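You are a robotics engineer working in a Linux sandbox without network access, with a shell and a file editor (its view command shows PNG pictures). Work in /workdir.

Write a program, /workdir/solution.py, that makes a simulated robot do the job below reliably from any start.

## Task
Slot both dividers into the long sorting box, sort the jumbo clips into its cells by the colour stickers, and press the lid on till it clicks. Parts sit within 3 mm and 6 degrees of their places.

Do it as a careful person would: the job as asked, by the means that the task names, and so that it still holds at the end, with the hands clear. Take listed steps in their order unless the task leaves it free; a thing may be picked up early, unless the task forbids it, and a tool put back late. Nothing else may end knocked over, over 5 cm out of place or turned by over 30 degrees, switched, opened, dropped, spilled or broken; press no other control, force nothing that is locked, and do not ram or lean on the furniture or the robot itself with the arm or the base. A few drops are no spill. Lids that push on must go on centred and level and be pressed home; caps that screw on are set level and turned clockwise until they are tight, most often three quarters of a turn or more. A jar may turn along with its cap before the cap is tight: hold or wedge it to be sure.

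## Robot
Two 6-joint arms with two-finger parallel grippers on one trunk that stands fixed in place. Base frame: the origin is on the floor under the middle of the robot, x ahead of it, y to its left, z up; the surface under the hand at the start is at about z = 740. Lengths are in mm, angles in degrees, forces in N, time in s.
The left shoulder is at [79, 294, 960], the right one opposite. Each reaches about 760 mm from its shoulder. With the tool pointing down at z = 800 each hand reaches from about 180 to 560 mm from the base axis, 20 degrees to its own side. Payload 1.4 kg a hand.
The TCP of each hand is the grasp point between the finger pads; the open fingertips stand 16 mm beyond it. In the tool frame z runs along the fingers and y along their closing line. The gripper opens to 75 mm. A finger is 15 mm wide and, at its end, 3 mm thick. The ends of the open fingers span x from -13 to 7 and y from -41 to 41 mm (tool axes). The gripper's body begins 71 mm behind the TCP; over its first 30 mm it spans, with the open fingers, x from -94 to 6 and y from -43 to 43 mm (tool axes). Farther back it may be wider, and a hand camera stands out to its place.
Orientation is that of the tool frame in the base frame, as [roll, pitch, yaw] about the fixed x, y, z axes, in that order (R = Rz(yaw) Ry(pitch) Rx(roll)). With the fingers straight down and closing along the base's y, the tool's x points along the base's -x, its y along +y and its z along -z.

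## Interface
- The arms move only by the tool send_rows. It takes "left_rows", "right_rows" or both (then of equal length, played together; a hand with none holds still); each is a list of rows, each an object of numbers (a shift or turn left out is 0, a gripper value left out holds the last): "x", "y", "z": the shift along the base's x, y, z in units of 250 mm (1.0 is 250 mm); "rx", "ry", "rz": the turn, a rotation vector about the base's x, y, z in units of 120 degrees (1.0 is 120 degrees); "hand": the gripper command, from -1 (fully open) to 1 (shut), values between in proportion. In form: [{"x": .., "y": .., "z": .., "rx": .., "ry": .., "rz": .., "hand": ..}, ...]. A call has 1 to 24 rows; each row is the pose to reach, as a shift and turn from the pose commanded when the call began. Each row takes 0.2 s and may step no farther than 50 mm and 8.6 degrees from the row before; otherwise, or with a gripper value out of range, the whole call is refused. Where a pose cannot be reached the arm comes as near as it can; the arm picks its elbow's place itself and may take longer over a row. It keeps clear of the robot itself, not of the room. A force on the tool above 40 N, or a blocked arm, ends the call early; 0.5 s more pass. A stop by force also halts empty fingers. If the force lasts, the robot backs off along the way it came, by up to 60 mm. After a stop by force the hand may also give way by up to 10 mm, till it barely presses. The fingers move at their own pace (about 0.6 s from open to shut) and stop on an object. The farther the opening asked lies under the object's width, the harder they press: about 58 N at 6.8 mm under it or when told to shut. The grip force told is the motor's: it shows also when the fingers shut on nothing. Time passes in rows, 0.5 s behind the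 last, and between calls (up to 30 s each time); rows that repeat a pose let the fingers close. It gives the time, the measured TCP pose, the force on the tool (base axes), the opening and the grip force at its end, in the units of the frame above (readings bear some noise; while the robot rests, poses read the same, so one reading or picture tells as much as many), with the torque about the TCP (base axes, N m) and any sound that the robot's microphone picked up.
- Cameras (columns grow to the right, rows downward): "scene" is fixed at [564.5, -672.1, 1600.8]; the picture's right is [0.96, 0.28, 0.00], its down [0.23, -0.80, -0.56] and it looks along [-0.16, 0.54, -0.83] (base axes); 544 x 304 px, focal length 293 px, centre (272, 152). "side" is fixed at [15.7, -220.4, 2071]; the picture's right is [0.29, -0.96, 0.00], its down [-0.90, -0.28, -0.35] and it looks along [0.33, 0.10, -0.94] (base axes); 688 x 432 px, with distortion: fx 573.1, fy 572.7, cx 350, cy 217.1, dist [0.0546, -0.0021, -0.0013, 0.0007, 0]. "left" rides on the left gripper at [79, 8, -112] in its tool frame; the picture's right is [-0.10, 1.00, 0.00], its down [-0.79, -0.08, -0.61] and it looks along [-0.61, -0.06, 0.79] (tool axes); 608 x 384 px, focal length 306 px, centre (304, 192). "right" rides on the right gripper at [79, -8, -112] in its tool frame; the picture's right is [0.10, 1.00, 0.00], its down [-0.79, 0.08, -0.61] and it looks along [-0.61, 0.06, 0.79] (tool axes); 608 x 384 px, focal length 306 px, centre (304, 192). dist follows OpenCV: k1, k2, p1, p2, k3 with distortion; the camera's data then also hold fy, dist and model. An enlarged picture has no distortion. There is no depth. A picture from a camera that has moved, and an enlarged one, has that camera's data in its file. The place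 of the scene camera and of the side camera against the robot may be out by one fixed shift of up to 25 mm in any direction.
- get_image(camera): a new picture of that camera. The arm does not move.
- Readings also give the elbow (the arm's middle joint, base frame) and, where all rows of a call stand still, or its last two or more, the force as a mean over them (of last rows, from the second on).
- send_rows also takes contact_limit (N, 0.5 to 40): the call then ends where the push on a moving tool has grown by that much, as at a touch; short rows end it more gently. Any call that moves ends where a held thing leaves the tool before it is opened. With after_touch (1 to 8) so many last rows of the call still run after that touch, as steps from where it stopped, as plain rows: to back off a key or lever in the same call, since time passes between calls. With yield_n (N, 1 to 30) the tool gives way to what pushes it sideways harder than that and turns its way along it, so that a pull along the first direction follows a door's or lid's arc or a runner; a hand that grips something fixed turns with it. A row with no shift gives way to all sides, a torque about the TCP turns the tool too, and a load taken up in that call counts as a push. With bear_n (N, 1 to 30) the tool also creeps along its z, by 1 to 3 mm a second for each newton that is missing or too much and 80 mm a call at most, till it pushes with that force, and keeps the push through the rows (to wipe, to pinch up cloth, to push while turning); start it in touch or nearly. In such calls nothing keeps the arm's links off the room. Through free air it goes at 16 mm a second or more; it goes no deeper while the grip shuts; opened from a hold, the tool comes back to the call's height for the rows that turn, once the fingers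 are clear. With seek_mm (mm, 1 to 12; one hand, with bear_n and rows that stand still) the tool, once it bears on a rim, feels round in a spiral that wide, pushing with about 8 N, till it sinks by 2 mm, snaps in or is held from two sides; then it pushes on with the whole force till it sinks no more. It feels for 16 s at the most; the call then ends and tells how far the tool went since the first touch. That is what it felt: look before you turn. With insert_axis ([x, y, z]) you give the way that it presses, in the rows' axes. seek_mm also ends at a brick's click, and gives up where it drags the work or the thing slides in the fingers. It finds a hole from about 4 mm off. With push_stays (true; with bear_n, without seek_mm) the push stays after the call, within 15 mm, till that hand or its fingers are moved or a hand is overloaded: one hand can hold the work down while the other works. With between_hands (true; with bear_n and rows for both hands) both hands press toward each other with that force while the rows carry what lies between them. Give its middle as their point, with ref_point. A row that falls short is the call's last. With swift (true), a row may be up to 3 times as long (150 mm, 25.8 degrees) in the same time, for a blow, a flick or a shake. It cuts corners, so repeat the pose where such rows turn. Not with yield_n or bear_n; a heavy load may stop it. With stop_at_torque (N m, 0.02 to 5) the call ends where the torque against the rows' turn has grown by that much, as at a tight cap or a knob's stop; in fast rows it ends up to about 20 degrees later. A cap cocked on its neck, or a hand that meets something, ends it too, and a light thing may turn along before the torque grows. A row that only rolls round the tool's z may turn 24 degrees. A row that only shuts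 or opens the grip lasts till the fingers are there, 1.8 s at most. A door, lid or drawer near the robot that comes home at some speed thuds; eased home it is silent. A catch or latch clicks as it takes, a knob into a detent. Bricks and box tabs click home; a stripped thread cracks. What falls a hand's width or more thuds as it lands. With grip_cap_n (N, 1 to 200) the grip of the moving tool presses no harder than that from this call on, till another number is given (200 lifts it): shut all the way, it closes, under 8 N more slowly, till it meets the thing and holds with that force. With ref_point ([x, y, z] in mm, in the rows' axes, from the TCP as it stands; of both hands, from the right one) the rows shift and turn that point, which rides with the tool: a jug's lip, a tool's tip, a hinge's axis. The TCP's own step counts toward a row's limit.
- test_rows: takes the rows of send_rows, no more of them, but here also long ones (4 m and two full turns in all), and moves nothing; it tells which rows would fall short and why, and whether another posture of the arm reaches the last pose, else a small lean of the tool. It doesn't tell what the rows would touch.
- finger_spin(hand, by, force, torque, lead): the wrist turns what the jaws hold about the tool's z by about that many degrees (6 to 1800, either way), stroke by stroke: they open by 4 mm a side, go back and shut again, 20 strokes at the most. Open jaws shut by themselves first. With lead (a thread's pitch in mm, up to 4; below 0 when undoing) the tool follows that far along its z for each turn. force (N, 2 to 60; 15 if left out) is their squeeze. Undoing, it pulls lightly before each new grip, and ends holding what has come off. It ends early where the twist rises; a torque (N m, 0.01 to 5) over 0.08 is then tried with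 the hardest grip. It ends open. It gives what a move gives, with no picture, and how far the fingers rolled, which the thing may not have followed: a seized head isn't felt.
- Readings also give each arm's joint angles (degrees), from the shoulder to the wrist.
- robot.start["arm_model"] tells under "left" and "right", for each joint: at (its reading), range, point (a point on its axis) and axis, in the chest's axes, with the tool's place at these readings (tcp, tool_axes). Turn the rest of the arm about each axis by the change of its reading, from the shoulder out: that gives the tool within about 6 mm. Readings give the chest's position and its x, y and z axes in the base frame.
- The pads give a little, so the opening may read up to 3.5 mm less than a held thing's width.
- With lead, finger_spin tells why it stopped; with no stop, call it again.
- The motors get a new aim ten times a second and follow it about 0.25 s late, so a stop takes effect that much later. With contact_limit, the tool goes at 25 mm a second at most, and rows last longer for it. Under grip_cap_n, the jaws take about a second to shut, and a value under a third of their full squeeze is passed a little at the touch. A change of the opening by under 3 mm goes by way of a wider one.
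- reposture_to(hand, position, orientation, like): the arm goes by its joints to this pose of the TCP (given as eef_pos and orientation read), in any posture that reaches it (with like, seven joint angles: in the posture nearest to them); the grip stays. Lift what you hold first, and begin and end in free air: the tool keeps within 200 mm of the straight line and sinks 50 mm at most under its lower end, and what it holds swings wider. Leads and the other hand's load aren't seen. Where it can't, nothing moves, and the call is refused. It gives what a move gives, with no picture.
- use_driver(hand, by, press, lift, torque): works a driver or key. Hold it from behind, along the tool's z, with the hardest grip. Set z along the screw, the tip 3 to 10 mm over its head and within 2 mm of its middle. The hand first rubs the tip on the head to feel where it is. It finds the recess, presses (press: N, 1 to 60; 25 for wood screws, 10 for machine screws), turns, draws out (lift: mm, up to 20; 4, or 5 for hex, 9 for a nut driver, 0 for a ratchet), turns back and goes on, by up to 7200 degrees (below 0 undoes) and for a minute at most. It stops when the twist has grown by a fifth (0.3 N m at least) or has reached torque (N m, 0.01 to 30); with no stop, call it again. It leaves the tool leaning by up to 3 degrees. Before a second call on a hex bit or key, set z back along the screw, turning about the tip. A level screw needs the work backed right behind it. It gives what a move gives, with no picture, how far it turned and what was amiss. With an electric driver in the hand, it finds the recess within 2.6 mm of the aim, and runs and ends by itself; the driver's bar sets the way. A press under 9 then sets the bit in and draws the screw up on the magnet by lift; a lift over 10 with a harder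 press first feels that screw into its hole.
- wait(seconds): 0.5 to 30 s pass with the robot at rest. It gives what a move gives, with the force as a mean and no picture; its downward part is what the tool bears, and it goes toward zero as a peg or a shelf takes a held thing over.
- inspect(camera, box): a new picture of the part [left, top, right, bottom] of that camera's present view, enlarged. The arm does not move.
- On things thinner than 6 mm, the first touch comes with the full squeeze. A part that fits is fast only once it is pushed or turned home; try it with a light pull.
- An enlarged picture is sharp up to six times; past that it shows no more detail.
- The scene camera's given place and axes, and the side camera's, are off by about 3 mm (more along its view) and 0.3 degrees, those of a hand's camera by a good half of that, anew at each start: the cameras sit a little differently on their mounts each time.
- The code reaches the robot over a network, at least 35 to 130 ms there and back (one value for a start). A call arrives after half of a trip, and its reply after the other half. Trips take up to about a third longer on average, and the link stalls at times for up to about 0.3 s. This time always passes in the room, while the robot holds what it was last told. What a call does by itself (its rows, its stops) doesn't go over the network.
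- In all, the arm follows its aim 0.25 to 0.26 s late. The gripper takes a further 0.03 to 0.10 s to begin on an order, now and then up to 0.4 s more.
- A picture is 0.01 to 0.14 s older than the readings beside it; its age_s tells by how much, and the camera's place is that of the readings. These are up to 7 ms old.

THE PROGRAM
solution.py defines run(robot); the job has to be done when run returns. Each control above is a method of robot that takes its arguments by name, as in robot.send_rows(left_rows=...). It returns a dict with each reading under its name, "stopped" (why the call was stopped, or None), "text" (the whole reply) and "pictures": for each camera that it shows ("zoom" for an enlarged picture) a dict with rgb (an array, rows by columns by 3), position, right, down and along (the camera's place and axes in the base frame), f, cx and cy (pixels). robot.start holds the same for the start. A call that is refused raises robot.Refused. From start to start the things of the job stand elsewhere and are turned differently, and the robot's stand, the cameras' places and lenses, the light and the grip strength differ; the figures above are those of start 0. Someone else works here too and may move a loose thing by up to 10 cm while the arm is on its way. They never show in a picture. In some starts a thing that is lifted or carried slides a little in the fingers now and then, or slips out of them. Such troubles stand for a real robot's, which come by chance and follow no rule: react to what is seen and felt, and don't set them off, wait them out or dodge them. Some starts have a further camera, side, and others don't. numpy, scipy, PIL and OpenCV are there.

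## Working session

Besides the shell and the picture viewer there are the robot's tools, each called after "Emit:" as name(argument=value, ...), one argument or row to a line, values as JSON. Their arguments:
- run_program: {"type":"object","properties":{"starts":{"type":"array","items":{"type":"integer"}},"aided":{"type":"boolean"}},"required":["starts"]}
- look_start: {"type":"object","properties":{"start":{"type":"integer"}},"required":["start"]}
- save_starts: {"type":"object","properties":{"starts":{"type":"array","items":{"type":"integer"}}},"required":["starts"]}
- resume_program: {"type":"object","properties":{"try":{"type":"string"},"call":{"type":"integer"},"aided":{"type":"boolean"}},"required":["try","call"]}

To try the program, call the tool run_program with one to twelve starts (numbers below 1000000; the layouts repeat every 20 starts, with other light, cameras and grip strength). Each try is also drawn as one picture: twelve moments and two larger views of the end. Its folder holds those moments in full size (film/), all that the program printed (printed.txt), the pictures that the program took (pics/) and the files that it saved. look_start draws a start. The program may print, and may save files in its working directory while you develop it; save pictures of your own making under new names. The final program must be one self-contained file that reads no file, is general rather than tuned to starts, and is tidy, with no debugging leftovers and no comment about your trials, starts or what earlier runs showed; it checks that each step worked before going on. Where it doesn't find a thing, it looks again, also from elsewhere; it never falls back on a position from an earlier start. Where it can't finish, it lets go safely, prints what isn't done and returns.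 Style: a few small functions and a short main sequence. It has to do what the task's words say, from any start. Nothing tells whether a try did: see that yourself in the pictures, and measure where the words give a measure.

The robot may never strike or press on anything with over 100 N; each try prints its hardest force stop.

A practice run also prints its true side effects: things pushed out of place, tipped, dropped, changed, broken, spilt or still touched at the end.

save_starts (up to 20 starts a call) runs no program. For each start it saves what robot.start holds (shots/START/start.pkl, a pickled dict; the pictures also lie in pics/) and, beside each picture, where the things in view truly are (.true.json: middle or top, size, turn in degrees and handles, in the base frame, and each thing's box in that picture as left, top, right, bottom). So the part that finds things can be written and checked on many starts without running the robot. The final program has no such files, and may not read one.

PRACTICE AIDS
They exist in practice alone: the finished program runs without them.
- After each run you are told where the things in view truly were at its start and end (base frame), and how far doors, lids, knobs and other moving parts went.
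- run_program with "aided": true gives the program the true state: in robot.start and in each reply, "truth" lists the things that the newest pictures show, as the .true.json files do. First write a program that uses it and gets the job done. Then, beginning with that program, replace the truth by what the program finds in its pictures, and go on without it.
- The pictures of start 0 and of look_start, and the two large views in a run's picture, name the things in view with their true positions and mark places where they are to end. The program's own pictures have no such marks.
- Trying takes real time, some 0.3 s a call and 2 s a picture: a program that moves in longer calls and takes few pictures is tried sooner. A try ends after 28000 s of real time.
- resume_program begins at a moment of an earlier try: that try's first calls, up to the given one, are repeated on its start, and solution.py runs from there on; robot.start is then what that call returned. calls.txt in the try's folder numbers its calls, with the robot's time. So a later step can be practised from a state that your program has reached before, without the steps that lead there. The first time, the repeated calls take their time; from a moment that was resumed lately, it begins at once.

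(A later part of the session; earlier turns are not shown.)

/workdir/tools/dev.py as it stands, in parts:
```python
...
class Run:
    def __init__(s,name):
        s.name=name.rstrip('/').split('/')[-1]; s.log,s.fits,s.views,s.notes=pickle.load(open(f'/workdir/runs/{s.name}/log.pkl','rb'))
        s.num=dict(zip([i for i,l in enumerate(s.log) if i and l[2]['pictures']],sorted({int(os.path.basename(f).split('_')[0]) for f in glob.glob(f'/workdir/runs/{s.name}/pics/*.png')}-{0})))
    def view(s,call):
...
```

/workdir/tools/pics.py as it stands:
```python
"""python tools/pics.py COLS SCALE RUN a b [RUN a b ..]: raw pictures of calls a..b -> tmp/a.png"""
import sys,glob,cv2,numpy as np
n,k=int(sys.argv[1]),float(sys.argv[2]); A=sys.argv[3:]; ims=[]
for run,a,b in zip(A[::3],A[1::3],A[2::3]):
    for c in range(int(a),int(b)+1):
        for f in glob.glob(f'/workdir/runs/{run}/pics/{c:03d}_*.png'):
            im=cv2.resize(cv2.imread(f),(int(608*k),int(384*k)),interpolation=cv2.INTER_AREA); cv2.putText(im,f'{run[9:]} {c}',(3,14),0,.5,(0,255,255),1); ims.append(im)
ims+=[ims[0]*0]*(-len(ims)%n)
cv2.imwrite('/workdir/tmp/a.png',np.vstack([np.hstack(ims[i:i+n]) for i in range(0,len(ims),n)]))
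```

View /workdir/runs/050_start400/film.png

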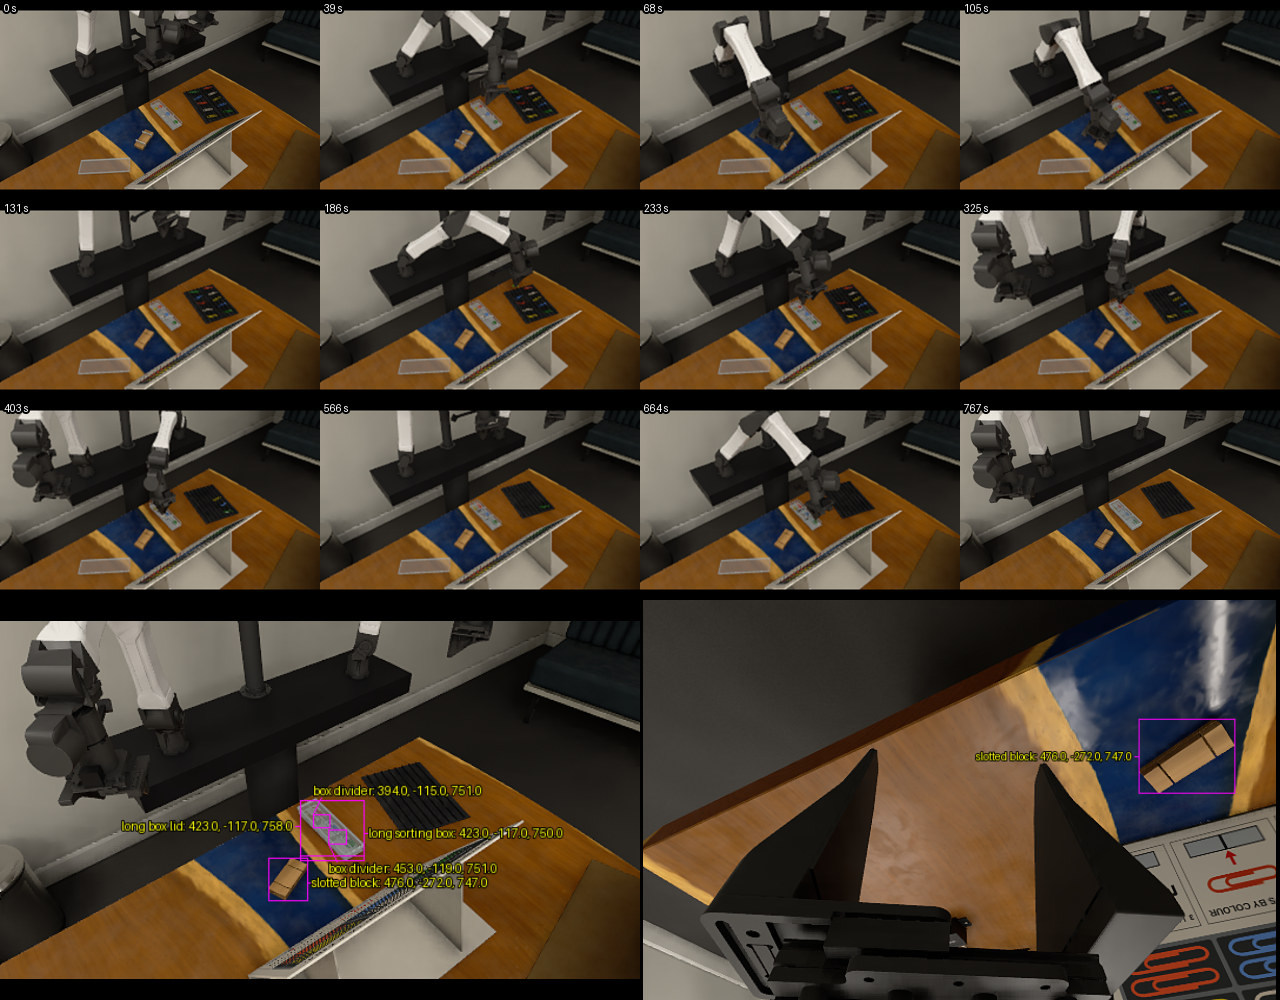

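```bash
cd /workdir && sed -n 800,1287p solution.py
```

```text
# ---------------------------------------------------------------- taking and letting go


Load = namedtuple('Load', 'taken least most')        # where the hand took a thing, and the openings that hold it


def holding(arm):
    return arm.load is not None and arm.load.least < arm.opening < arm.load.most and arm.squeeze > 2


def on_edge(arm):
    return arm.opening < 5


def check_hold(arm):
    if not holding(arm):
        raise Trouble(f'the {arm.side} hand has no hold')


def lower(arm, drop, step=3):
    """Lowers the hand; gives how far short it has stopped."""
    goal = arm.tool[2, 3] - drop
    arm.slide((0, 0, -drop), step=step)
    return arm.tool[2, 3] - goal


def grasp(arm, least, most, force):
    """Grips the thing between the fingers, whose width is in this range; grips anew if the opening is not."""
    arm.load = Load(arm.tool, least, most)
    for _ in range(3):
        with suppress(Trouble):                     # a clip that rolls onto its edge ends the call
            arm.grip(least - 1.7, grip_cap_n=force)
        for _ in range(6):
            if arm.squeeze < 5 and arm.opening > least:
                arm.grip(None)
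        if holding(arm):
            return
        arm.grip(arm.opening + 4)
    raise Trouble(f'the {arm.side} hand got no hold')


def release(arm, *openings):
    for opening in openings:
        arm.grip(opening)
    arm.load = None
    rise(arm)


def put_down(arm, place):
    """Lets the load go with the hand at this pose."""
    swing(arm, raised(place))
    travel(arm, pose(z=15) @ place)
    lower(arm, 3 + line_up(arm, lambda: place, 10, [(0, 0, TIP)], 1.8))
    release(arm, max(arm.opening + 7, 20))


def let_go(arm):
    """Frees the hand; what it still holds is put down where it was taken."""
    with suppress(Trouble):
        if holding(arm):
            put_down(arm, arm.load.taken)
    with suppress(Trouble):
        release(arm, arm.opening + 6 * bool(arm.load))


def persist(bench, step, *arguments, between=rise, tries=3):
    """Tries a step till it works."""
    for _ in range(tries - 1):
        try:
            return step(bench, *arguments)
        except Trouble:
            between(bench.arm)
    return step(bench, *arguments)


def pinch(bench, shape, holds, width):
    """Pinches a large thing by a part of this width."""
    at = bench.find(shape)
    arm, hold = plan([bench.arm], [at], holds)
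    hold = inv(at) @ facing(arm, at, hold)[1] @ hold
    travel(arm, raised(at @ hold), width + 15)
    lower(arm, line_up(arm, lambda: bench.track(shape, 14) @ hold, 12, [(0, 0, TIP)], 2.5))
    grasp(arm, max(.3, width - 3), width + 3, 20)


def draw(bench, shape, holds, width, shift):
    """Draws a large thing over the table by this shift, in several pulls as the arm gives way."""
    persist(bench, pinch, shape, holds, width, between=let_go)
    arm = bench.arm
    with suppress(Trouble):
        for _ in range(4):
            if (rest := norm(shift) - apart(arm.tool, arm.load.taken)) > 3:
                arm.slide(shift * rest / norm(shift), step=3)
    arm.load, bench.places[shape.name] = None, pose(*shift) @ bench.places[shape.name]
    arm.move(arm.tool, opening=width + 10)
    rise(arm)


# ---------------------------------------------------------------- dividers

SLOTS = [pose(x, z=18) for x in (-29.95, 29.95)]    # the tops of the seated dividers, in the box's frame
DIVIDER_HOLDS = [pose(z=-5) @ stance(lean) for lean in (0, 10, -10, 20, -20, 30, -30)]
DIVIDER_FEET = np.array([(0, -23.5, -18), (0, 23.5, -18)])


def pick_divider(bench, slot):
    """Takes a divider out of the block by its ends; gives the hold.

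    If the other divider is out of reach, the block is first drawn along by this one."""
    block = bench.find(BLOCK)
    stands = [pose(x, z=10) for x in (-25, 25) if reach(bench.arms, [block @ pose(x)], DIVIDER_HOLDS)]
    arm, hold = plan(bench.arms, [bench.box @ slot] + [block @ stand for stand in stands], DIVIDER_HOLDS)
    bench.use(arm)
    for stand in stands[::-1 if slot is SLOTS[1] else 1]:
        travel(arm, pose(z=12) @ raised(facing(arm, block @ stand, hold)[1] @ hold), 66)
        block = bench.track(BLOCK)
        share, divider = refine(arm.view, STANDING, facing(arm, block @ stand, hold)[1], (1, 2, 1, 1, 3, 1))
        if share > .62:
            break
    else:
        raise Trouble('no divider stands in the block')

    def wanted():
        nonlocal divider
        divider = see(arm, STANDING, level(divider, TABLE + 24), 5, (3, 3, 2, .5, 2, 2))
        return level(divider, divider[2, 3]) @ hold

    lower(arm, line_up(arm, wanted, 12, [(0, -24, TIP), (0, 24, TIP)], 1.5, 60))
    grasp(arm, 44.2, 48.5, 20)
    if len(stands) == 1 and slot is SLOTS[0]:
        arm.move(pose(*1.5 * (divider - block)[:2, 3]) @ arm.tool, step=3)
    rise(arm)
    return hold


def insert_divider(bench, slot, hold):
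    """Lowers the held divider between the ribs, trying again where it lands beside them or on the rim.

    At the end of the arm's reach it may go in a little aslant."""
    check_hold(arm := bench.arm)
    slot, held = bench.over_box(slot, hold), inv(hold) @ pose(z=2)
    for _ in range(4):
        check_hold(arm)
        held = see_in_hand(arm, DIVIDER, held, (3, .15, 3, .5, 8, 1), .6)
        aims = [slot @ pose(z=-18, ry=slant) @ pose(z=18) @ inv(held) for slant in (0, 2, -2, 4, -4, 6, -6)]
        aim = max(aims, key=lambda aim: min(arm.room(raised(bench.box @ aim)), 2))
        drop = line_up(arm, lambda: bench.track(BOX, 5) @ aim, 21.5, carry(held, DIVIDER_FEET), .55)
        lower(arm, drop - 9.3, 1.5)
        seat = bench.track(BOX, 5) @ slot
        feet = carry(inv(seat) @ arm.tool @ see_in_hand(arm, DIVIDER, held, (2, .15, .2, .3, 8, 1), .3), DIVIDER_FEET)
        if abs(feet[:, 0]).max() < 2 and feet[:, 2].max() < -6:
            return release(arm, 54)
        arm.move(pose(z=22) @ arm.tool, step=8)
    raise Trouble('the divider does not go between the ribs')


def seat_divider(bench, slot, hold):
    """Sees that the divider is down in its slot, and pushes it there if it is not."""
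    arm, slot = bench.arm, bench.over_box(slot, hold)
    seat = bench.box @ slot
    share, divider = refine(arm.look(around(seat @ pose(z=-5), 40, 70)), SEATED, seat, (1, .01, .01, .01, 2, 1))
    if share < .7 or apart(divider, seat) > 2:
        lower(arm, 6 + line_up(arm, lambda: bench.track(BOX) @ slot @ pose(z=5) @ hold, 18, [(0, 0, TIP)], 2, 24))
        rise(arm)
        arm.grip(60)
        raise Trouble('the divider does not sit in its slot')


def slot_divider(bench, slot):
    def fetch(bench):
        draw_box(bench)
        hold = pick_divider(bench, slot)
        persist(bench, insert_divider, slot, hold)
        return hold

    persist(bench, seat_divider, slot, persist(bench, fetch, between=let_go, tries=4))


# ---------------------------------------------------------------- clips

CLIPS_TO_A_CELL = 2
MAT_HOLDS = [pose(z=2) @ stance(lean) for lean in (0, 10, 20)]
MAT_SHIFT = 40
Clip = namedtuple('Clip', 'at cell')
Route = namedtuple('Route', 'arm hold drop place')  # the holds for taking and letting go; where it is passed on, if so


def on_table(at):
    return at[2, 3] < TABLE + 4


def within(at, thing, length, width):
    return (abs((inv(thing) @ at)[:2, 3]) < (length / 2, width / 2)).all()


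def sunk(bench, at):
    return within(at, bench.box, 180, 52) and at[2, 3] < FLOOR + 14


def mouth(cell):
    """Where a clip is let go, in the box's frame: with the fingertips about level with the rim."""
    return pose(*CELLS[cell], RIM + 5)


def clip_hold(at, lean, side=0):
    """A hold by a clip's sides; on the mat the fingers' lowest corner goes into the groove under its middle."""
    return pose(0 if on_table(at) else 4.5, z=-4 - abs(side) / 10) @ stance(lean, side)


def cell_of(bench, arm, at):
    """The cell whose sticker is nearest in tint to the clip that the arm has just seen, glints and shade apart."""
    ground, stickers = arm.view.colour(at, disc(0, 0, 1)), bench.stickers[arm]
    colours = max((arm.view.colours(at @ flip, CLIP_FACE) for flip in FLIPS), key=lambda c: abs(c - ground).sum())
    colours = colours[colours.max(1) >= np.percentile(colours.max(1), 15)]
    purity = np.ptp(colours, axis=1) / (colours.max(1) + 10)
    own = tint(np.median(colours[purity >= np.percentile(purity, 70)], 0), stickers[WHITE])
    return int(np.argmin([norm(tint(sticker, stickers[WHITE]) - own) for sticker in stickers]))


def find_clips(bench):
    """Surveys the table for clips outside the box, with an enlarged look at each."""
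    bench.find(BOX)
    clips = []
    for spot, view in bench.survey():
        plane, tried = level(spot, TABLE + 8), []
        hints = [hint for look in CLIP_LOOKS for hint in search(view, look, plane, 130, range(0, 360, 5), 12)]
        for score, at in sorted(hints, key=first, reverse=True):
            known = any(apart(at, other) < 25 for other in tried + [clip.at for clip in clips])
            if score > .58 and len(tried) < 4 and not known and not within(at, bench.box, 180, 52):
                try:
                    at = see(bench.arm, CLIP, at, 12, ANY_HEIGHT, .75)
                    clips.append(Clip(level(at, TABLE + 10), cell_of(bench, bench.arm, at)))
                except Trouble:
                    tried.append(at)
    clips = [clip for clip in clips if not within(clip.at, bench.box, 180, 52)]
    return sorted(clips, key=lambda clip: norm(clip.at[:2, 3] - bench.arm.points[0, :2]))


def route(bench, clip):
    """The best way for a clip to its cell, else to a freed place on the mat that is nearer, else None."""
    arms = sorted(bench.arms, key=lambda arm: arm is not bench.arm)
    leans = (0, 7, -7, 14, 22, 30) if on_table(clip.at) else (20, 14, 28, 7, 35)
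    for place in [None] + sorted(bench.freed, key=lambda at: apart(at, pose(350))):
        goal = bench.box @ mouth(clip.cell) if place is None else place
        for side, lean, arm in product((0, -8, 8), leans, arms):
            hold = clip_hold(clip.at, lean, side)
            drop = clip_hold(clip.at, min(lean, 28)) if place is None else hold
            if reach([arm], [clip.at], [hold]) and reach([arm], [goal], [drop]):
                return Route(arm, hold, drop, place)
    return None


def draw_mat(bench, clips):
    """Draws the mat a little way by its two middle ribs, so that these clips come within reach."""
    bench.places['mat'] = pose(*np.mean(bench.freed, 0)[:3, 3])
    mat = bench.find(MAT)
    if not all(within(clip.at, mat, 230, 180) for clip in clips):
        raise Trouble('a clip lies out of reach')
    shift = -np.copysign(MAT_SHIFT, (inv(mat) @ clips[0].at)[0, 3]) * mat[:3, 0]
    draw(bench, MAT, MAT_HOLDS, 23, shift)
    bench.freed = [pose(*shift) @ place for place in bench.freed]


def pick_clip(arm, shape, at, hold):
    """Picks a clip up; one that rolls onto its edge between the fingers is held by its faces."""
    def wanted():
        nonlocal at
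        at = see(arm, shape, level(at, at[2, 3]), 7, FLAT if shape is CLIP else LEANING, .68)
        return level(at, at[2, 3]) @ hold

    at = facing(arm, at, hold)[1]
    travel(arm, pose(z=22) @ at @ hold, 30.5)
    lower(arm, line_up(arm, wanted, 12, [(0, 0, TIP)], 1.5, 18.5))
    grasp(arm, .3, 12.5, 15)
    rise(arm)


def drop_clip(bench, cell, hold):
    """Lets the held clip go in the mouth of its cell, and narrows the fingers so that they leave it freely.

    A clip that is held on its edge is let go aslant, so that it falls flat."""
    check_hold(arm := bench.arm)
    if on_edge(arm):
        _, hold = plan([arm], [bench.box @ mouth(cell)], [pose(y=a / 8, rx=a) @ hold for a in (16, -16, 0)])
    seat = bench.over_box(mouth(cell), hold) @ pose(1.3)
    lower(arm, line_up(arm, lambda: bench.track(BOX) @ seat @ hold, 6, [(0, 0, TIP)], 1.5))
    check_hold(arm)
    release(arm, *([9] if on_edge(arm) else [15.5, 12]))


def perched(bench, cell):
    """The clip, if it has not sunk into this cell but lies on the box."""
    bench.arm.grip(50)
    rim = bench.track(BOX) @ pose(*CELLS[cell], RIM)
    share, at = match(bench.arm.look(around(rim, 85, 50)), CLIP, rim, 12, (4, 4, 6, 8, 8, 5), 30)
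    return Clip(at, cell) if share > .8 and not sunk(bench, at) else None


def clip_near(arm, guess):
    """The shape and pose of the clip near the guess, whether it lies flat or stands on its edge."""
    for shape, *terms in ((CLIP, 22, ANY_HEIGHT, .68), (UPRIGHT, 22, LEANING, .8), (CLIP, 40, ANY_HEIGHT, .75)):
        with suppress(Trouble):
            return shape, see(arm, shape, guess, *terms)
    return None, None


def move_clip(bench, clip):
    """Takes a clip to its cell or passes it on, if it is there and in reach; gives where it needs another move."""
    if not (way := route(bench, clip)):
        return None
    arm, hold, drop, place = way
    bench.use(arm)
    travel(arm, raised(facing(arm, clip.at, hold)[1] @ hold), 60)
    shape, at = clip_near(arm, clip.at)
    if not shape or sunk(bench, at):
        return None
    seen = Clip(level(at, at[2, 3]), cell_of(bench, arm, at) if shape is CLIP else clip.cell)
    if seen.cell != clip.cell or on_table(at) != on_table(clip.at) or facing(arm, seen.at, hold)[0] < 3:
        return seen
    pick_clip(arm, shape, seen.at, hold)
    if place is not None:
        bench.freed = [other for other in bench.freed if apart(other, place) > 30]
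        put_down(arm, facing(arm, pose(*(at - clip.at)[:3, 3]) @ place, hold)[1] @ pose(z=4) @ hold)
        return Clip(place, seen.cell)
    new = not within(at, bench.box, 180, 52)
    try:
        persist(bench, drop_clip, seen.cell, drop)
    finally:
        if new and not holding(arm) and apart(arm.tool @ inv(drop), bench.box @ mouth(seen.cell)) < 30:
            bench.sorted.append(seen.cell)
    if new and not on_table(at):
        bench.freed.append(clip.at)
    return perched(bench, seen.cell)


def sort_clips(bench):
    """Sorts clips, the nearest first, till each cell has had its own and a survey shows no more."""
    for _ in range(7):
        clips, done = find_clips(bench), all(bench.sorted.count(cell) >= CLIPS_TO_A_CELL for cell in range(len(CELLS)))
        stuck = clips and not done and not any(route(bench, clip) for clip in clips)
        if stuck and bench.freed and 'mat' not in bench.places:
            draw_mat(bench, clips)
            continue
        for clip in clips:
            for _ in range(5):
                try:
                    clip = clip and move_clip(bench, clip)
                except Trouble:
                    done = False
                    let_go(bench.arm)
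            done = done and not clip
        if done:
            return
    raise Trouble('not every clip could be found and picked up')


# ---------------------------------------------------------------- lid

LID_HOLDS = [pose(-32, z=-5) @ stance(lean) for lean in (14, 7, 22, 3, 0, 30, -10)]
LID_ENDS = np.array([(-92, 0, -9), (92, 0, -9)])
ON_RIM = pose(z=RIM + 9)                            # the lid with its lower edge level with the box's rim
PRESSED = pose(z=RIM - 3)                           # the lowest that the hand aims the lid


def lid_is_on(bench, depth):
    """Looks if the lid is in line with the box, with both ends at least this far down over the rim."""
    seat = bench.track(STICKERS, 14) @ ON_RIM
    view = bench.arm.look(around(seat, 205, 75))
    share, lid = max((match(view, LID_ON_BOX, seat @ pose(z=z), 5, (2, 2, 3, 2, 2, 1)) for z in (-7, -2)), key=first)
    if not bench.arm.load:
        bench.places['lid'] = lid
    misses = carry(inv(seat) @ lid, LID_ENDS) - LID_ENDS
    return share > .6 and (abs(misses[:, :2]) < (6, 1.5)).all() and misses[:, 2].max() < -depth


def pick_lid(bench):
    """Takes the lid by its sides, from the box if it lies askew there; gives the hold."""
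    lid = bench.places.pop('lid', None)
    if lid is None or apart(lid, bench.box) > 40:
        lid = bench.find(LID)
    arm, hold = plan(bench.arms, [lid, bench.box @ PRESSED], LID_HOLDS)
    bench.use(arm)

    def wanted():
        nonlocal lid
        lid = see(arm, LID, lid, 10, FLAT, .5)
        return lid @ hold

    lid = facing(arm, lid, hold)[1]
    travel(arm, raised(lid @ hold), 75)
    lower(arm, line_up(arm, wanted, 12, [(0, 0, TIP)], 1.3, 68))
    grasp(arm, 52.2, 56.5, 20)
    rise(arm)
    return hold


def set_lid(bench, hold):
    """Sees beside the box how the lid sits in the hand, and lowers it over the rim."""
    check_hold(arm := bench.arm)
    seat = facing(arm, bench.box @ ON_RIM, hold)[1]
    swing(arm, max((raised(seat @ pose(y=y) @ hold) for y in (-75, 75)), key=arm.room))
    held = see_in_hand(arm, LID, inv(hold), (3, .3, 3, .7, 3, 1), .6)
    seat = bench.over_box(ON_RIM, hold, STICKERS)
    drop = line_up(arm, lambda: bench.track(STICKERS, 5) @ seat @ inv(held), 6, carry(held, LID_ENDS), .6)
    lower(arm, drop + 7, 1.5)
    if not lid_is_on(bench, 3):
        raise Trouble('the lid does not go over the rim')
    release(arm, 65)


def press_lid(bench, hold):
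    """Presses on the middle of the lid, harder and harder, till it clicks."""
    arm, tips = bench.arm, pose(32, z=-1) @ hold
    seat = bench.over_box(ON_RIM, tips, STICKERS)
    drop = line_up(arm, lambda: bench.track(STICKERS) @ seat @ pose(5) @ tips, 10, [(0, 0, TIP)], 3, 36)
    with suppress(Trouble):
        for push in [drop + 14] + [7] * 8:
            lower(arm, push)
            if clicked(bench):
                break
    rise(arm)
    travel(arm, raised(bench.box @ seat @ hold), 75)


def clicked(bench):
    return any(sound in arm.sounds for arm in bench.arms for sound in ('snap', 'click'))


def close_lid(bench):
    def put_on(bench):
        hold = pick_lid(bench)
        persist(bench, set_lid, hold, tries=6)
        if not (lid_is_on(bench, 4.5) or clicked(bench)):
            raise Trouble('the lid lies askew')
        return hold

    def press(bench, hold):
        press_lid(bench, hold)
        if not (clicked(bench) and lid_is_on(bench, 5)):
            raise Trouble('the lid has not clicked home')

    for arm in bench.arms:
        arm.sounds = ''
    persist(bench, press, persist(bench, put_on, between=let_go, tries=4))


# ---------------------------------------------------------------- the job

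SPINE_HOLDS = [pose(x, z=12) @ stance(lean) for x in (0, 60, -60) for lean in (14, 7, 22, 0, 30)]


def workable(bench, box):
    """Tells if one arm could fill and close the box with ease at this pose."""
    seats = [(mouth(cell), [clip_hold(box @ ON_RIM, lean) for lean in (20, 14, 28)]) for cell in range(len(CELLS))]
    seats += [(slot, DIVIDER_HOLDS) for slot in SLOTS] + [(PRESSED, LID_HOLDS)]
    return any(all(reach([arm], [box @ seat], holds) for seat, holds in seats) for arm in bench.arms)


def draw_box(bench):
    """If someone has put the box out of easy reach, draws it back by its spine, no farther than need be."""
    back = (bench.first_places['box'] - bench.box)[:3, 3] * (1, 1, 0)
    if norm(back) > 40 and not workable(bench, bench.box):
        shares = (share + .1 for share in np.arange(.1, .9, .1) if workable(bench, pose(*back * share) @ bench.box))
        draw(bench, BOX, SPINE_HOLDS, 1.5, back * next(shares, 1))
        bench.find(BOX)


def get_ready(bench):
    for arm in bench.arms:
        arm.find_fingers()
    persist(bench, Bench.calibrate)


def run(robot):
    bench = Bench(robot)
    steps = [('finding the box', get_ready), ('first divider', slot_divider, SLOTS[0]),
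             ('second divider', slot_divider, SLOTS[1]), ('clips', sort_clips), ('lid', close_lid)]
    for done, (_, step, *arguments) in enumerate(steps):
        try:
            step(bench, *arguments)
        except Trouble as trouble:
            let_go(bench.arm)
            print(f'Not done: {", ".join(map(first, steps[done:]))} ({trouble}).')
            break
    else:
        print('The dividers are in, the clips are sorted and the lid has clicked on.')
    with suppress(Trouble):
        bench.use(None)
```

```bash
cd /workdir && ls runs/050_start400/pics | tail -30; ls tools; cat runs/050_start400/pics/$(ls runs/050_start400/pics | grep json | tail -1)
```

```text
590_zoom.json
590_zoom.png
593_zoom.json
593_zoom.png
594_zoom.json
594_zoom.png
596_zoom.json
596_zoom.png
598_zoom.json
598_zoom.png
600_zoom.json
600_zoom.png
602_zoom.json
602_zoom.png
603_zoom.json
603_zoom.png
606_zoom.json
606_zoom.png
607_zoom.json
607_zoom.png
609_zoom.json
609_zoom.png
610_zoom.json
610_zoom.png
612_zoom.json
612_zoom.png
618_zoom.json
618_zoom.png
619_zoom.json
619_zoom.png
base.py
build.sh
check.py
dev.py
final.py
harness.py
hist.py
judge.py
layouts.py
mont.py
moves.py
near.py
picks.py
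pics.py
show.py
sub.py
vis0.py
{"position": [281.4, -120.7, 897.5], "right": [-0.0743, 0.9972, -0.0076], "down": [0.6188, 0.0521, 0.7839], "along": [0.782, 0.0535, -0.6209], "f": 466.3, "cx": 278.9, "cy": 292.6, "age_s": 0.091}
```

```bash
cd /workdir && cat > tmp/last.py <<'E'
import glob,cv2,numpy as np,sys
k=int(sys.argv[1])
ims=[]
for d in sorted(glob.glob('runs/050_*')):
    fs=sorted(glob.glob(d+'/pics/*.png'),key=lambda f:int(f.split('/')[-1].split('_')[0]))
    im=cv2.imread(fs[-k]); h,w=im.shape[:2]; s=min(480/w,440/h)
    im=cv2.resize(im,(int(w*s),int(h*s)),interpolation=cv2.INTER_CUBIC)
    c=np.zeros((440,480,3),np.uint8); c[:im.shape[0],:im.shape[1]]=im
    cv2.putText(c,d[9:]+' '+fs[-k].split('/')[-1][:3],(3,16),0,.6,(0,255,255),2); ims.append(c)
cv2.imwrite(sys.argv[2],np.vstack([np.hstack(ims[i:i+4]) for i in range(0,12,4)]))
E
python tmp/last.py 1 tmp/last1.png
```

```text
(no output)
```

View /workdir/tmp/last1.png

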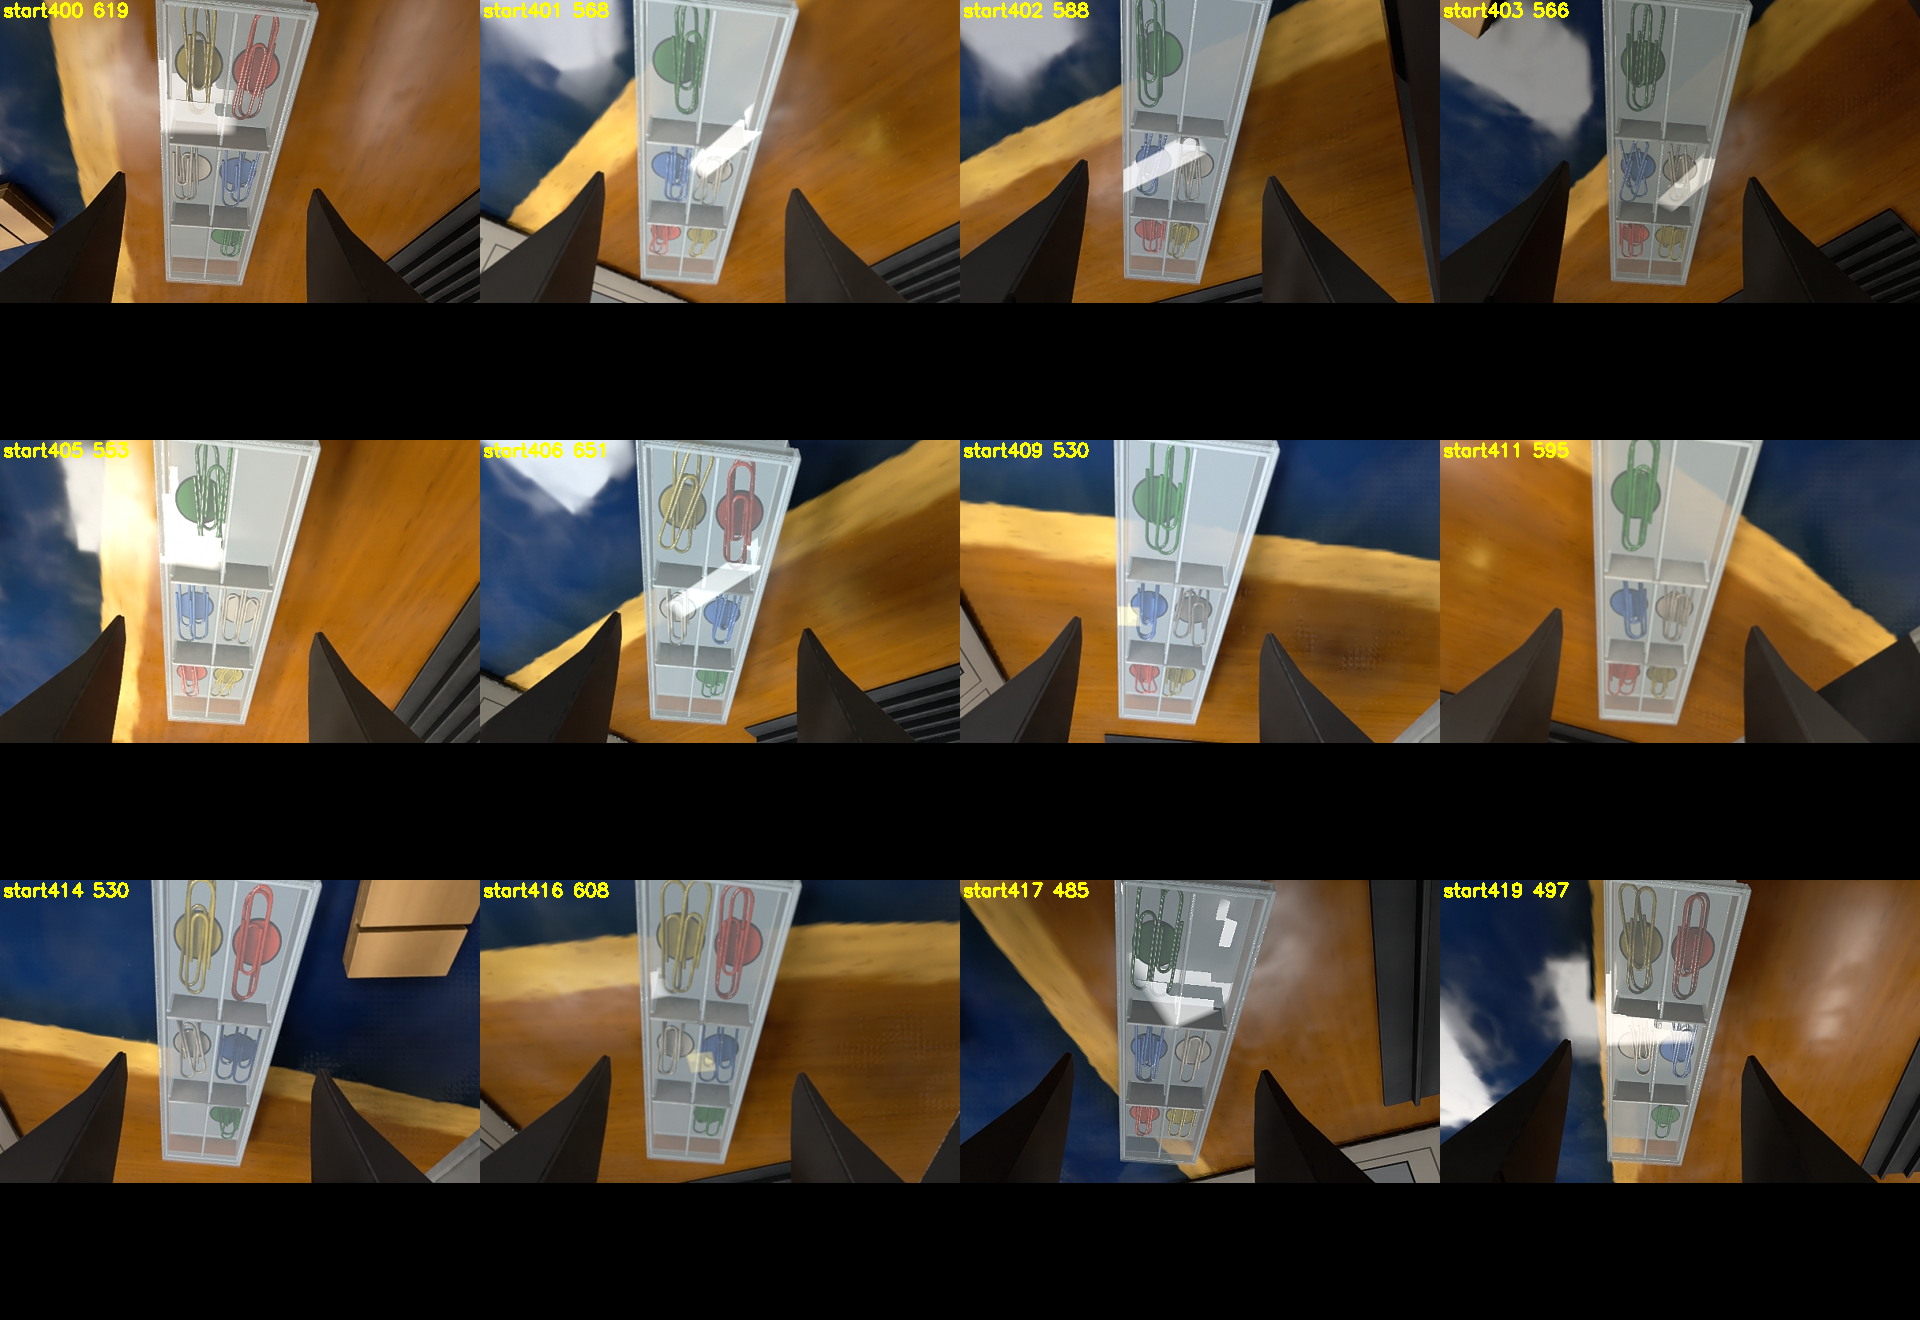

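```bash
cd /workdir && cat > tmp/seq.py <<'E'
import glob,json,numpy as np
# where the hand is (from the camera's place) at each picture, against the box as last seen
for d in sorted(glob.glob('runs/050_*')):
    calls=[l.split() for l in open(d+'/calls.txt')]
    s=''.join({'inspect':'i','send_rows':'m','get_image':'g'}.get(c[3],'?') for c in calls)
    import re
    runs=[(m.start()+1,len(m.group()),calls[m.start()][1]) for m in re.finditer('m{4,}',s)]
    print(d[9:],len(runs),' '.join(f'{a}:{n}' for a,n,t in runs))
E
python tmp/seq.py; ls runs/050_start406/pics/*.png | wc -l; ls runs/050_start406/pics | head -20
```

```text
start400 31 51:4 63:4 91:4 158:4 168:4 182:4 192:5 207:4 215:5 222:5 232:4 242:5 257:4 267:5 274:5 284:4 292:5 307:4 319:5 332:4 340:5 355:4 367:5 374:4 416:9 459:15 483:4 493:5 535:5 562:5 569:4
start401 29 37:4 52:4 62:4 110:4 175:4 185:5 198:4 208:5 223:4 233:5 254:4 262:5 277:4 285:5 300:4 308:5 325:4 335:5 350:4 364:5 379:4 389:5 396:4 407:14 426:4 436:4 472:5 515:6 523:4
start402 30 37:4 52:4 64:4 90:4 151:4 159:5 172:4 180:5 193:4 203:5 216:4 226:4 232:5 244:4 252:5 267:4 277:5 292:4 300:5 317:11 334:4 342:4 386:9 426:4 434:5 453:4 465:5 472:4 505:6 538:4
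start403 27 52:4 64:4 90:4 152:4 162:4 176:4 186:5 203:4 211:5 224:4 232:5 247:4 263:4 275:4 285:4 297:4 305:4 319:4 333:5 340:4 378:9 417:4 425:5 438:4 446:5 484:5 520:4
start405 27 37:4 52:4 68:4 106:4 179:4 189:5 202:4 212:5 225:4 233:5 246:4 256:5 271:4 281:5 296:4 306:5 321:4 333:5 350:4 360:5 385:4 395:5 410:4 420:5 461:5 498:5 505:4
start406 29 51:4 65:4 93:4 152:4 162:5 177:4 187:5 202:4 212:5 227:4 237:5 250:4 260:5 273:4 283:5 298:4 308:5 323:4 331:5 350:16 373:4 383:5 425:9 468:15 488:8 502:4 538:5 593:5 600:4
start409 27 62:5 95:4 166:4 178:5 193:4 201:5 216:4 228:5 235:4 244:4 254:4 266:4 276:4 289:5 298:5 313:4 323:4 337:4 347:5 360:4 370:5 384:5 393:5 400:4 436:6 478:5 485:4
start411 29 60:4 100:4 166:5 179:5 195:4 207:5 220:4 230:5 243:4 253:5 260:4 271:4 281:4 293:4 309:5 326:4 334:5 341:5 351:4 365:5 372:4 387:4 399:4 414:15 436:5 447:4 484:6 540:4 546:5
start414 26 62:5 91:4 153:4 163:5 178:4 186:5 199:4 209:5 224:4 234:5 247:4 257:5 272:4 282:5 297:4 305:5 318:4 328:5 347:14 366:4 374:5 391:4 401:5 408:4 447:6 482:4
start416 31 51:4 67:4 103:4 164:4 174:5 187:4 199:5 216:4 224:5 237:4 245:5 260:4 270:5 287:14 306:4 316:5 331:4 339:5 354:14 373:4 383:5 398:14 417:4 427:5 442:14 461:4 469:4 508:7 524:5 549:6 557:4
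start417 26 52:4 64:5 95:4 158:4 166:4 178:4 188:5 201:4 211:5 224:4 234:5 249:4 257:5 270:4 280:5 293:4 303:5 318:4 328:4 340:4 348:5 363:4 371:5 378:4 409:5 441:4
start419 26 37:4 52:4 62:4 90:4 148:4 156:5 171:4 181:5 196:4 204:5 219:4 229:5 242:4 250:4 262:4 276:5 289:4 295:6 312:4 320:4 332:4 342:5 361:4 369:5 416:5 452:4
261
000_left.json
000_left.png
000_right.json
000_right.png
000_scene.json
000_scene.png
000_side.json
000_side.png
001_zoom.json
001_zoom.png
002_zoom.json
002_zoom.png
007_zoom.json
007_zoom.png
009_zoom.json
009_zoom.png
011_zoom.json
011_zoom.png
014_zoom.json
014_zoom.png
```

```bash
cd /workdir && cat > tmp/sheet.py <<'E'
import glob,cv2,numpy as np,sys
d='runs/050_start'+sys.argv[1]; a,b=int(sys.argv[2]),int(sys.argv[3])
fs=[f for f in sorted(glob.glob(d+'/pics/*.png')) if a<=int(f.split('/')[-1][:3])<=b]
num=lambda f:int(f.split('/')[-1][:3])
# keep the pictures on either side of a longer run of moves
keep=[f for i,f in enumerate(fs) if i==0 or i==len(fs)-1 or num(fs[i+1])-num(f)>4 or num(f)-num(fs[i-1])>4]
ims=[]
for f in keep:
    im=cv2.resize(cv2.imread(f),(240,152),interpolation=cv2.INTER_AREA); cv2.putText(im,str(num(f)),(3,14),0,.5,(0,255,255),1); ims.append(im)
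ims+=[ims[0]*0]*(-len(ims)%8)
cv2.imwrite(f'tmp/sheet{sys.argv[1]}.png',np.vstack([np.hstack(ims[i:i+8]) for i in range(0,len(ims),8)])); print(len(keep))
E
for s in 400 401 402 403 405 406 409 411 414 416 417 419; do python tmp/sheet.py $s 30 700; done
```

```text
76
62
68
62
56
66
60
64
60
72
58
60
```

View /workdir/tmp/sheet406.png

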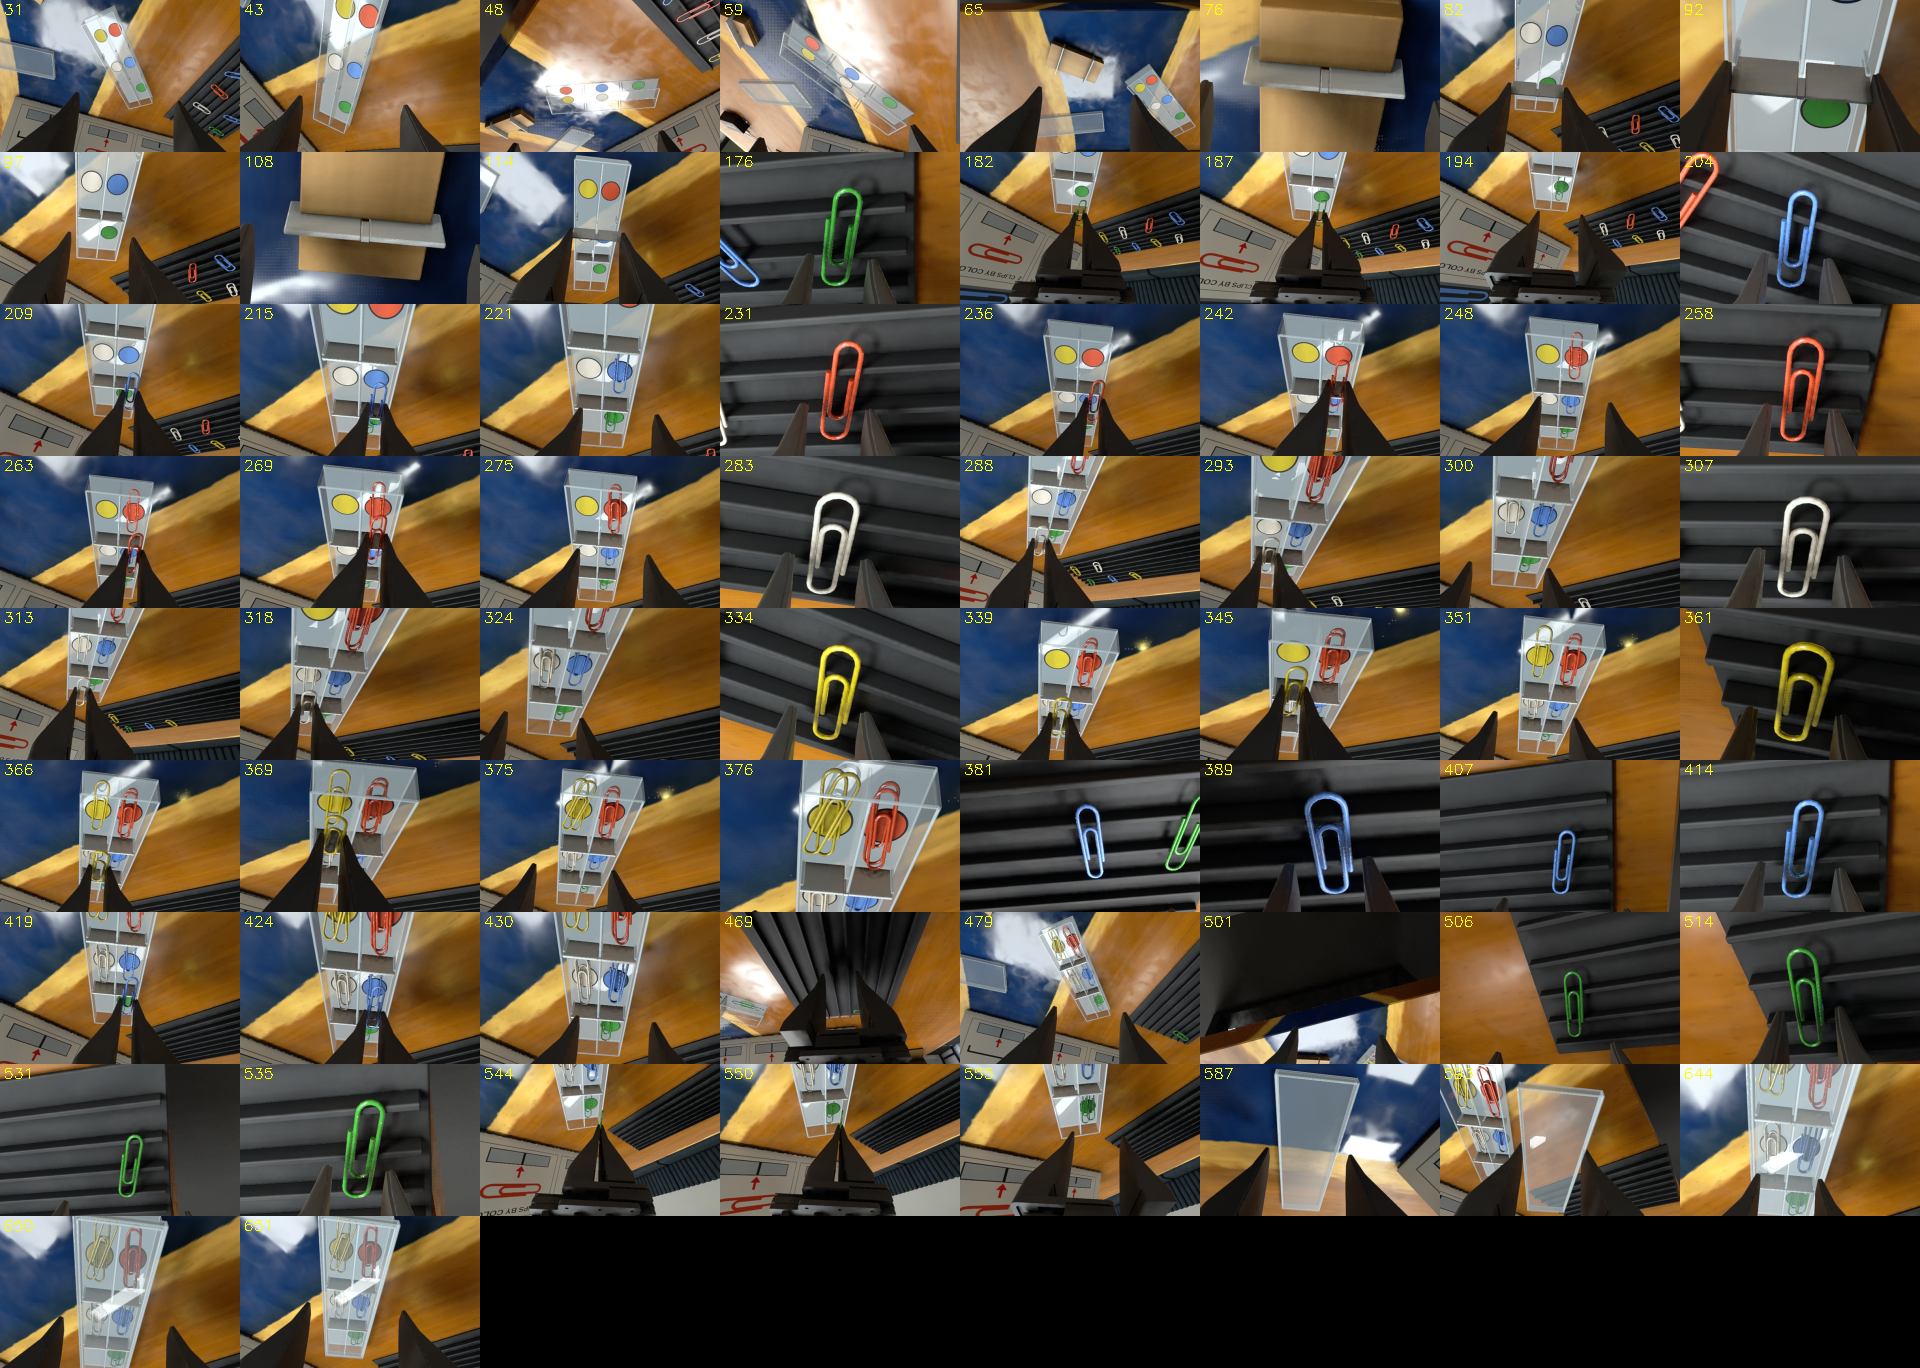

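```bash
cd /workdir && rm -f tmp/a.png; python tools/pics.py 6 0.5 050_start406 593 644
```

```text
(no output)
```

View /workdir/tmp/a.png

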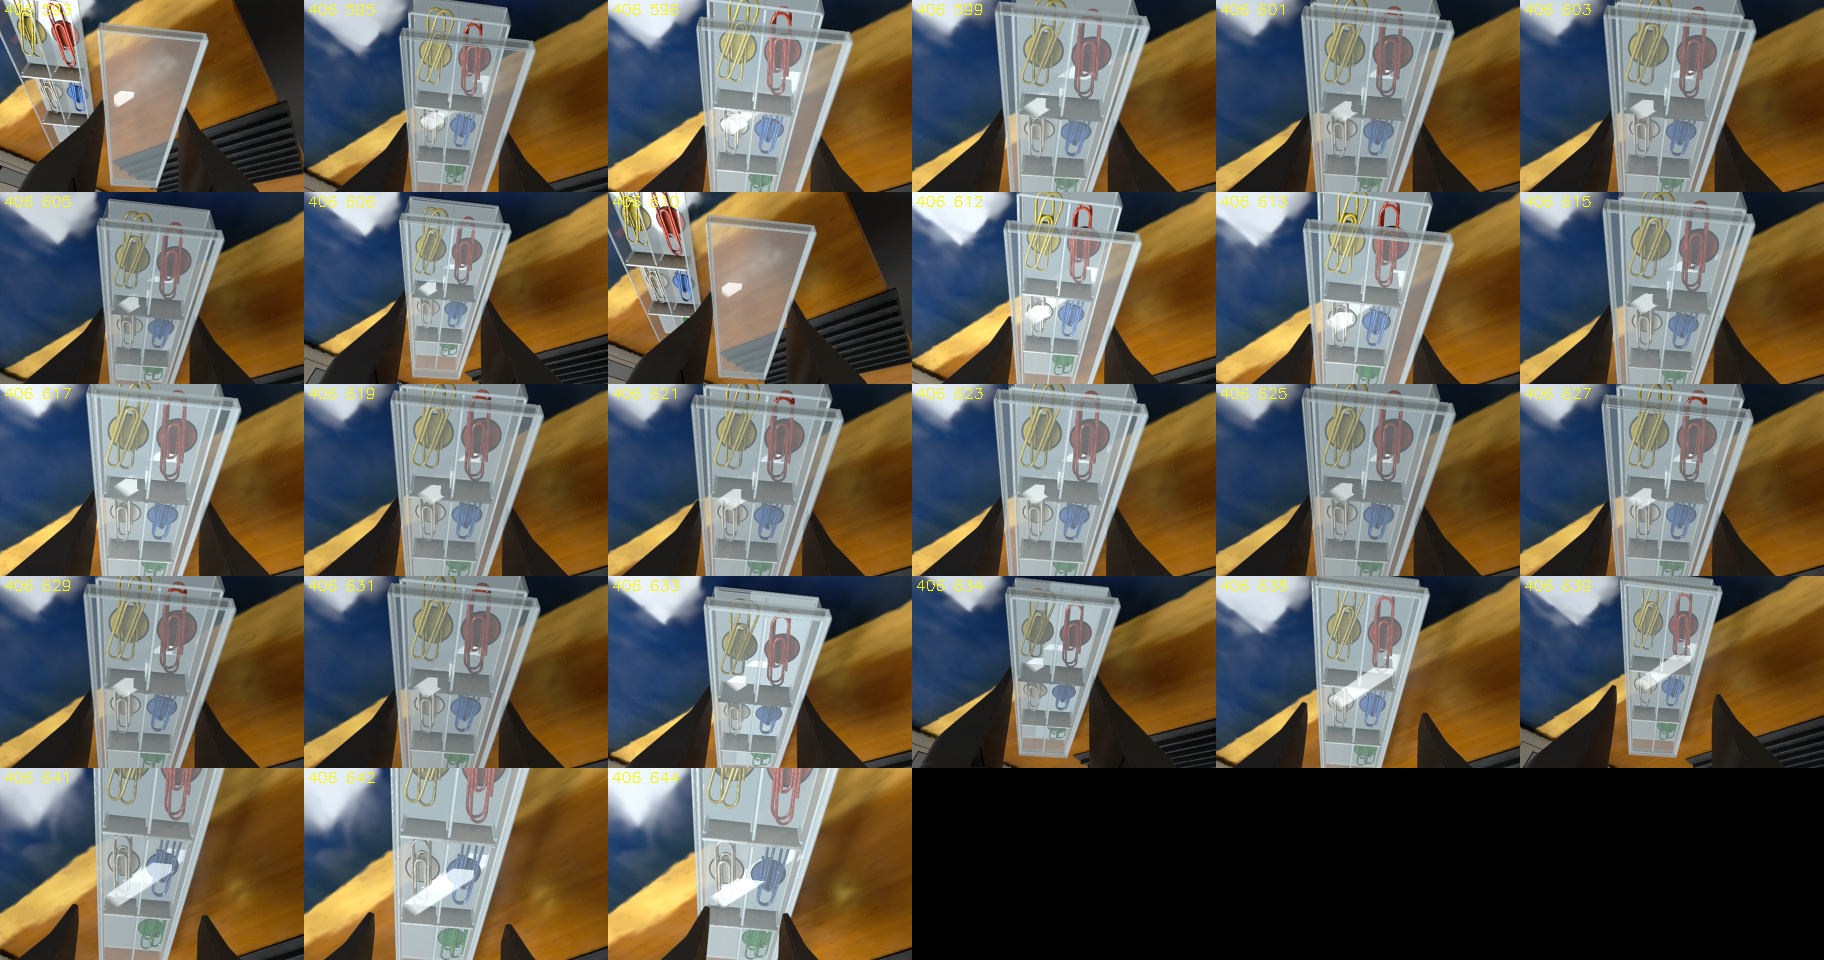

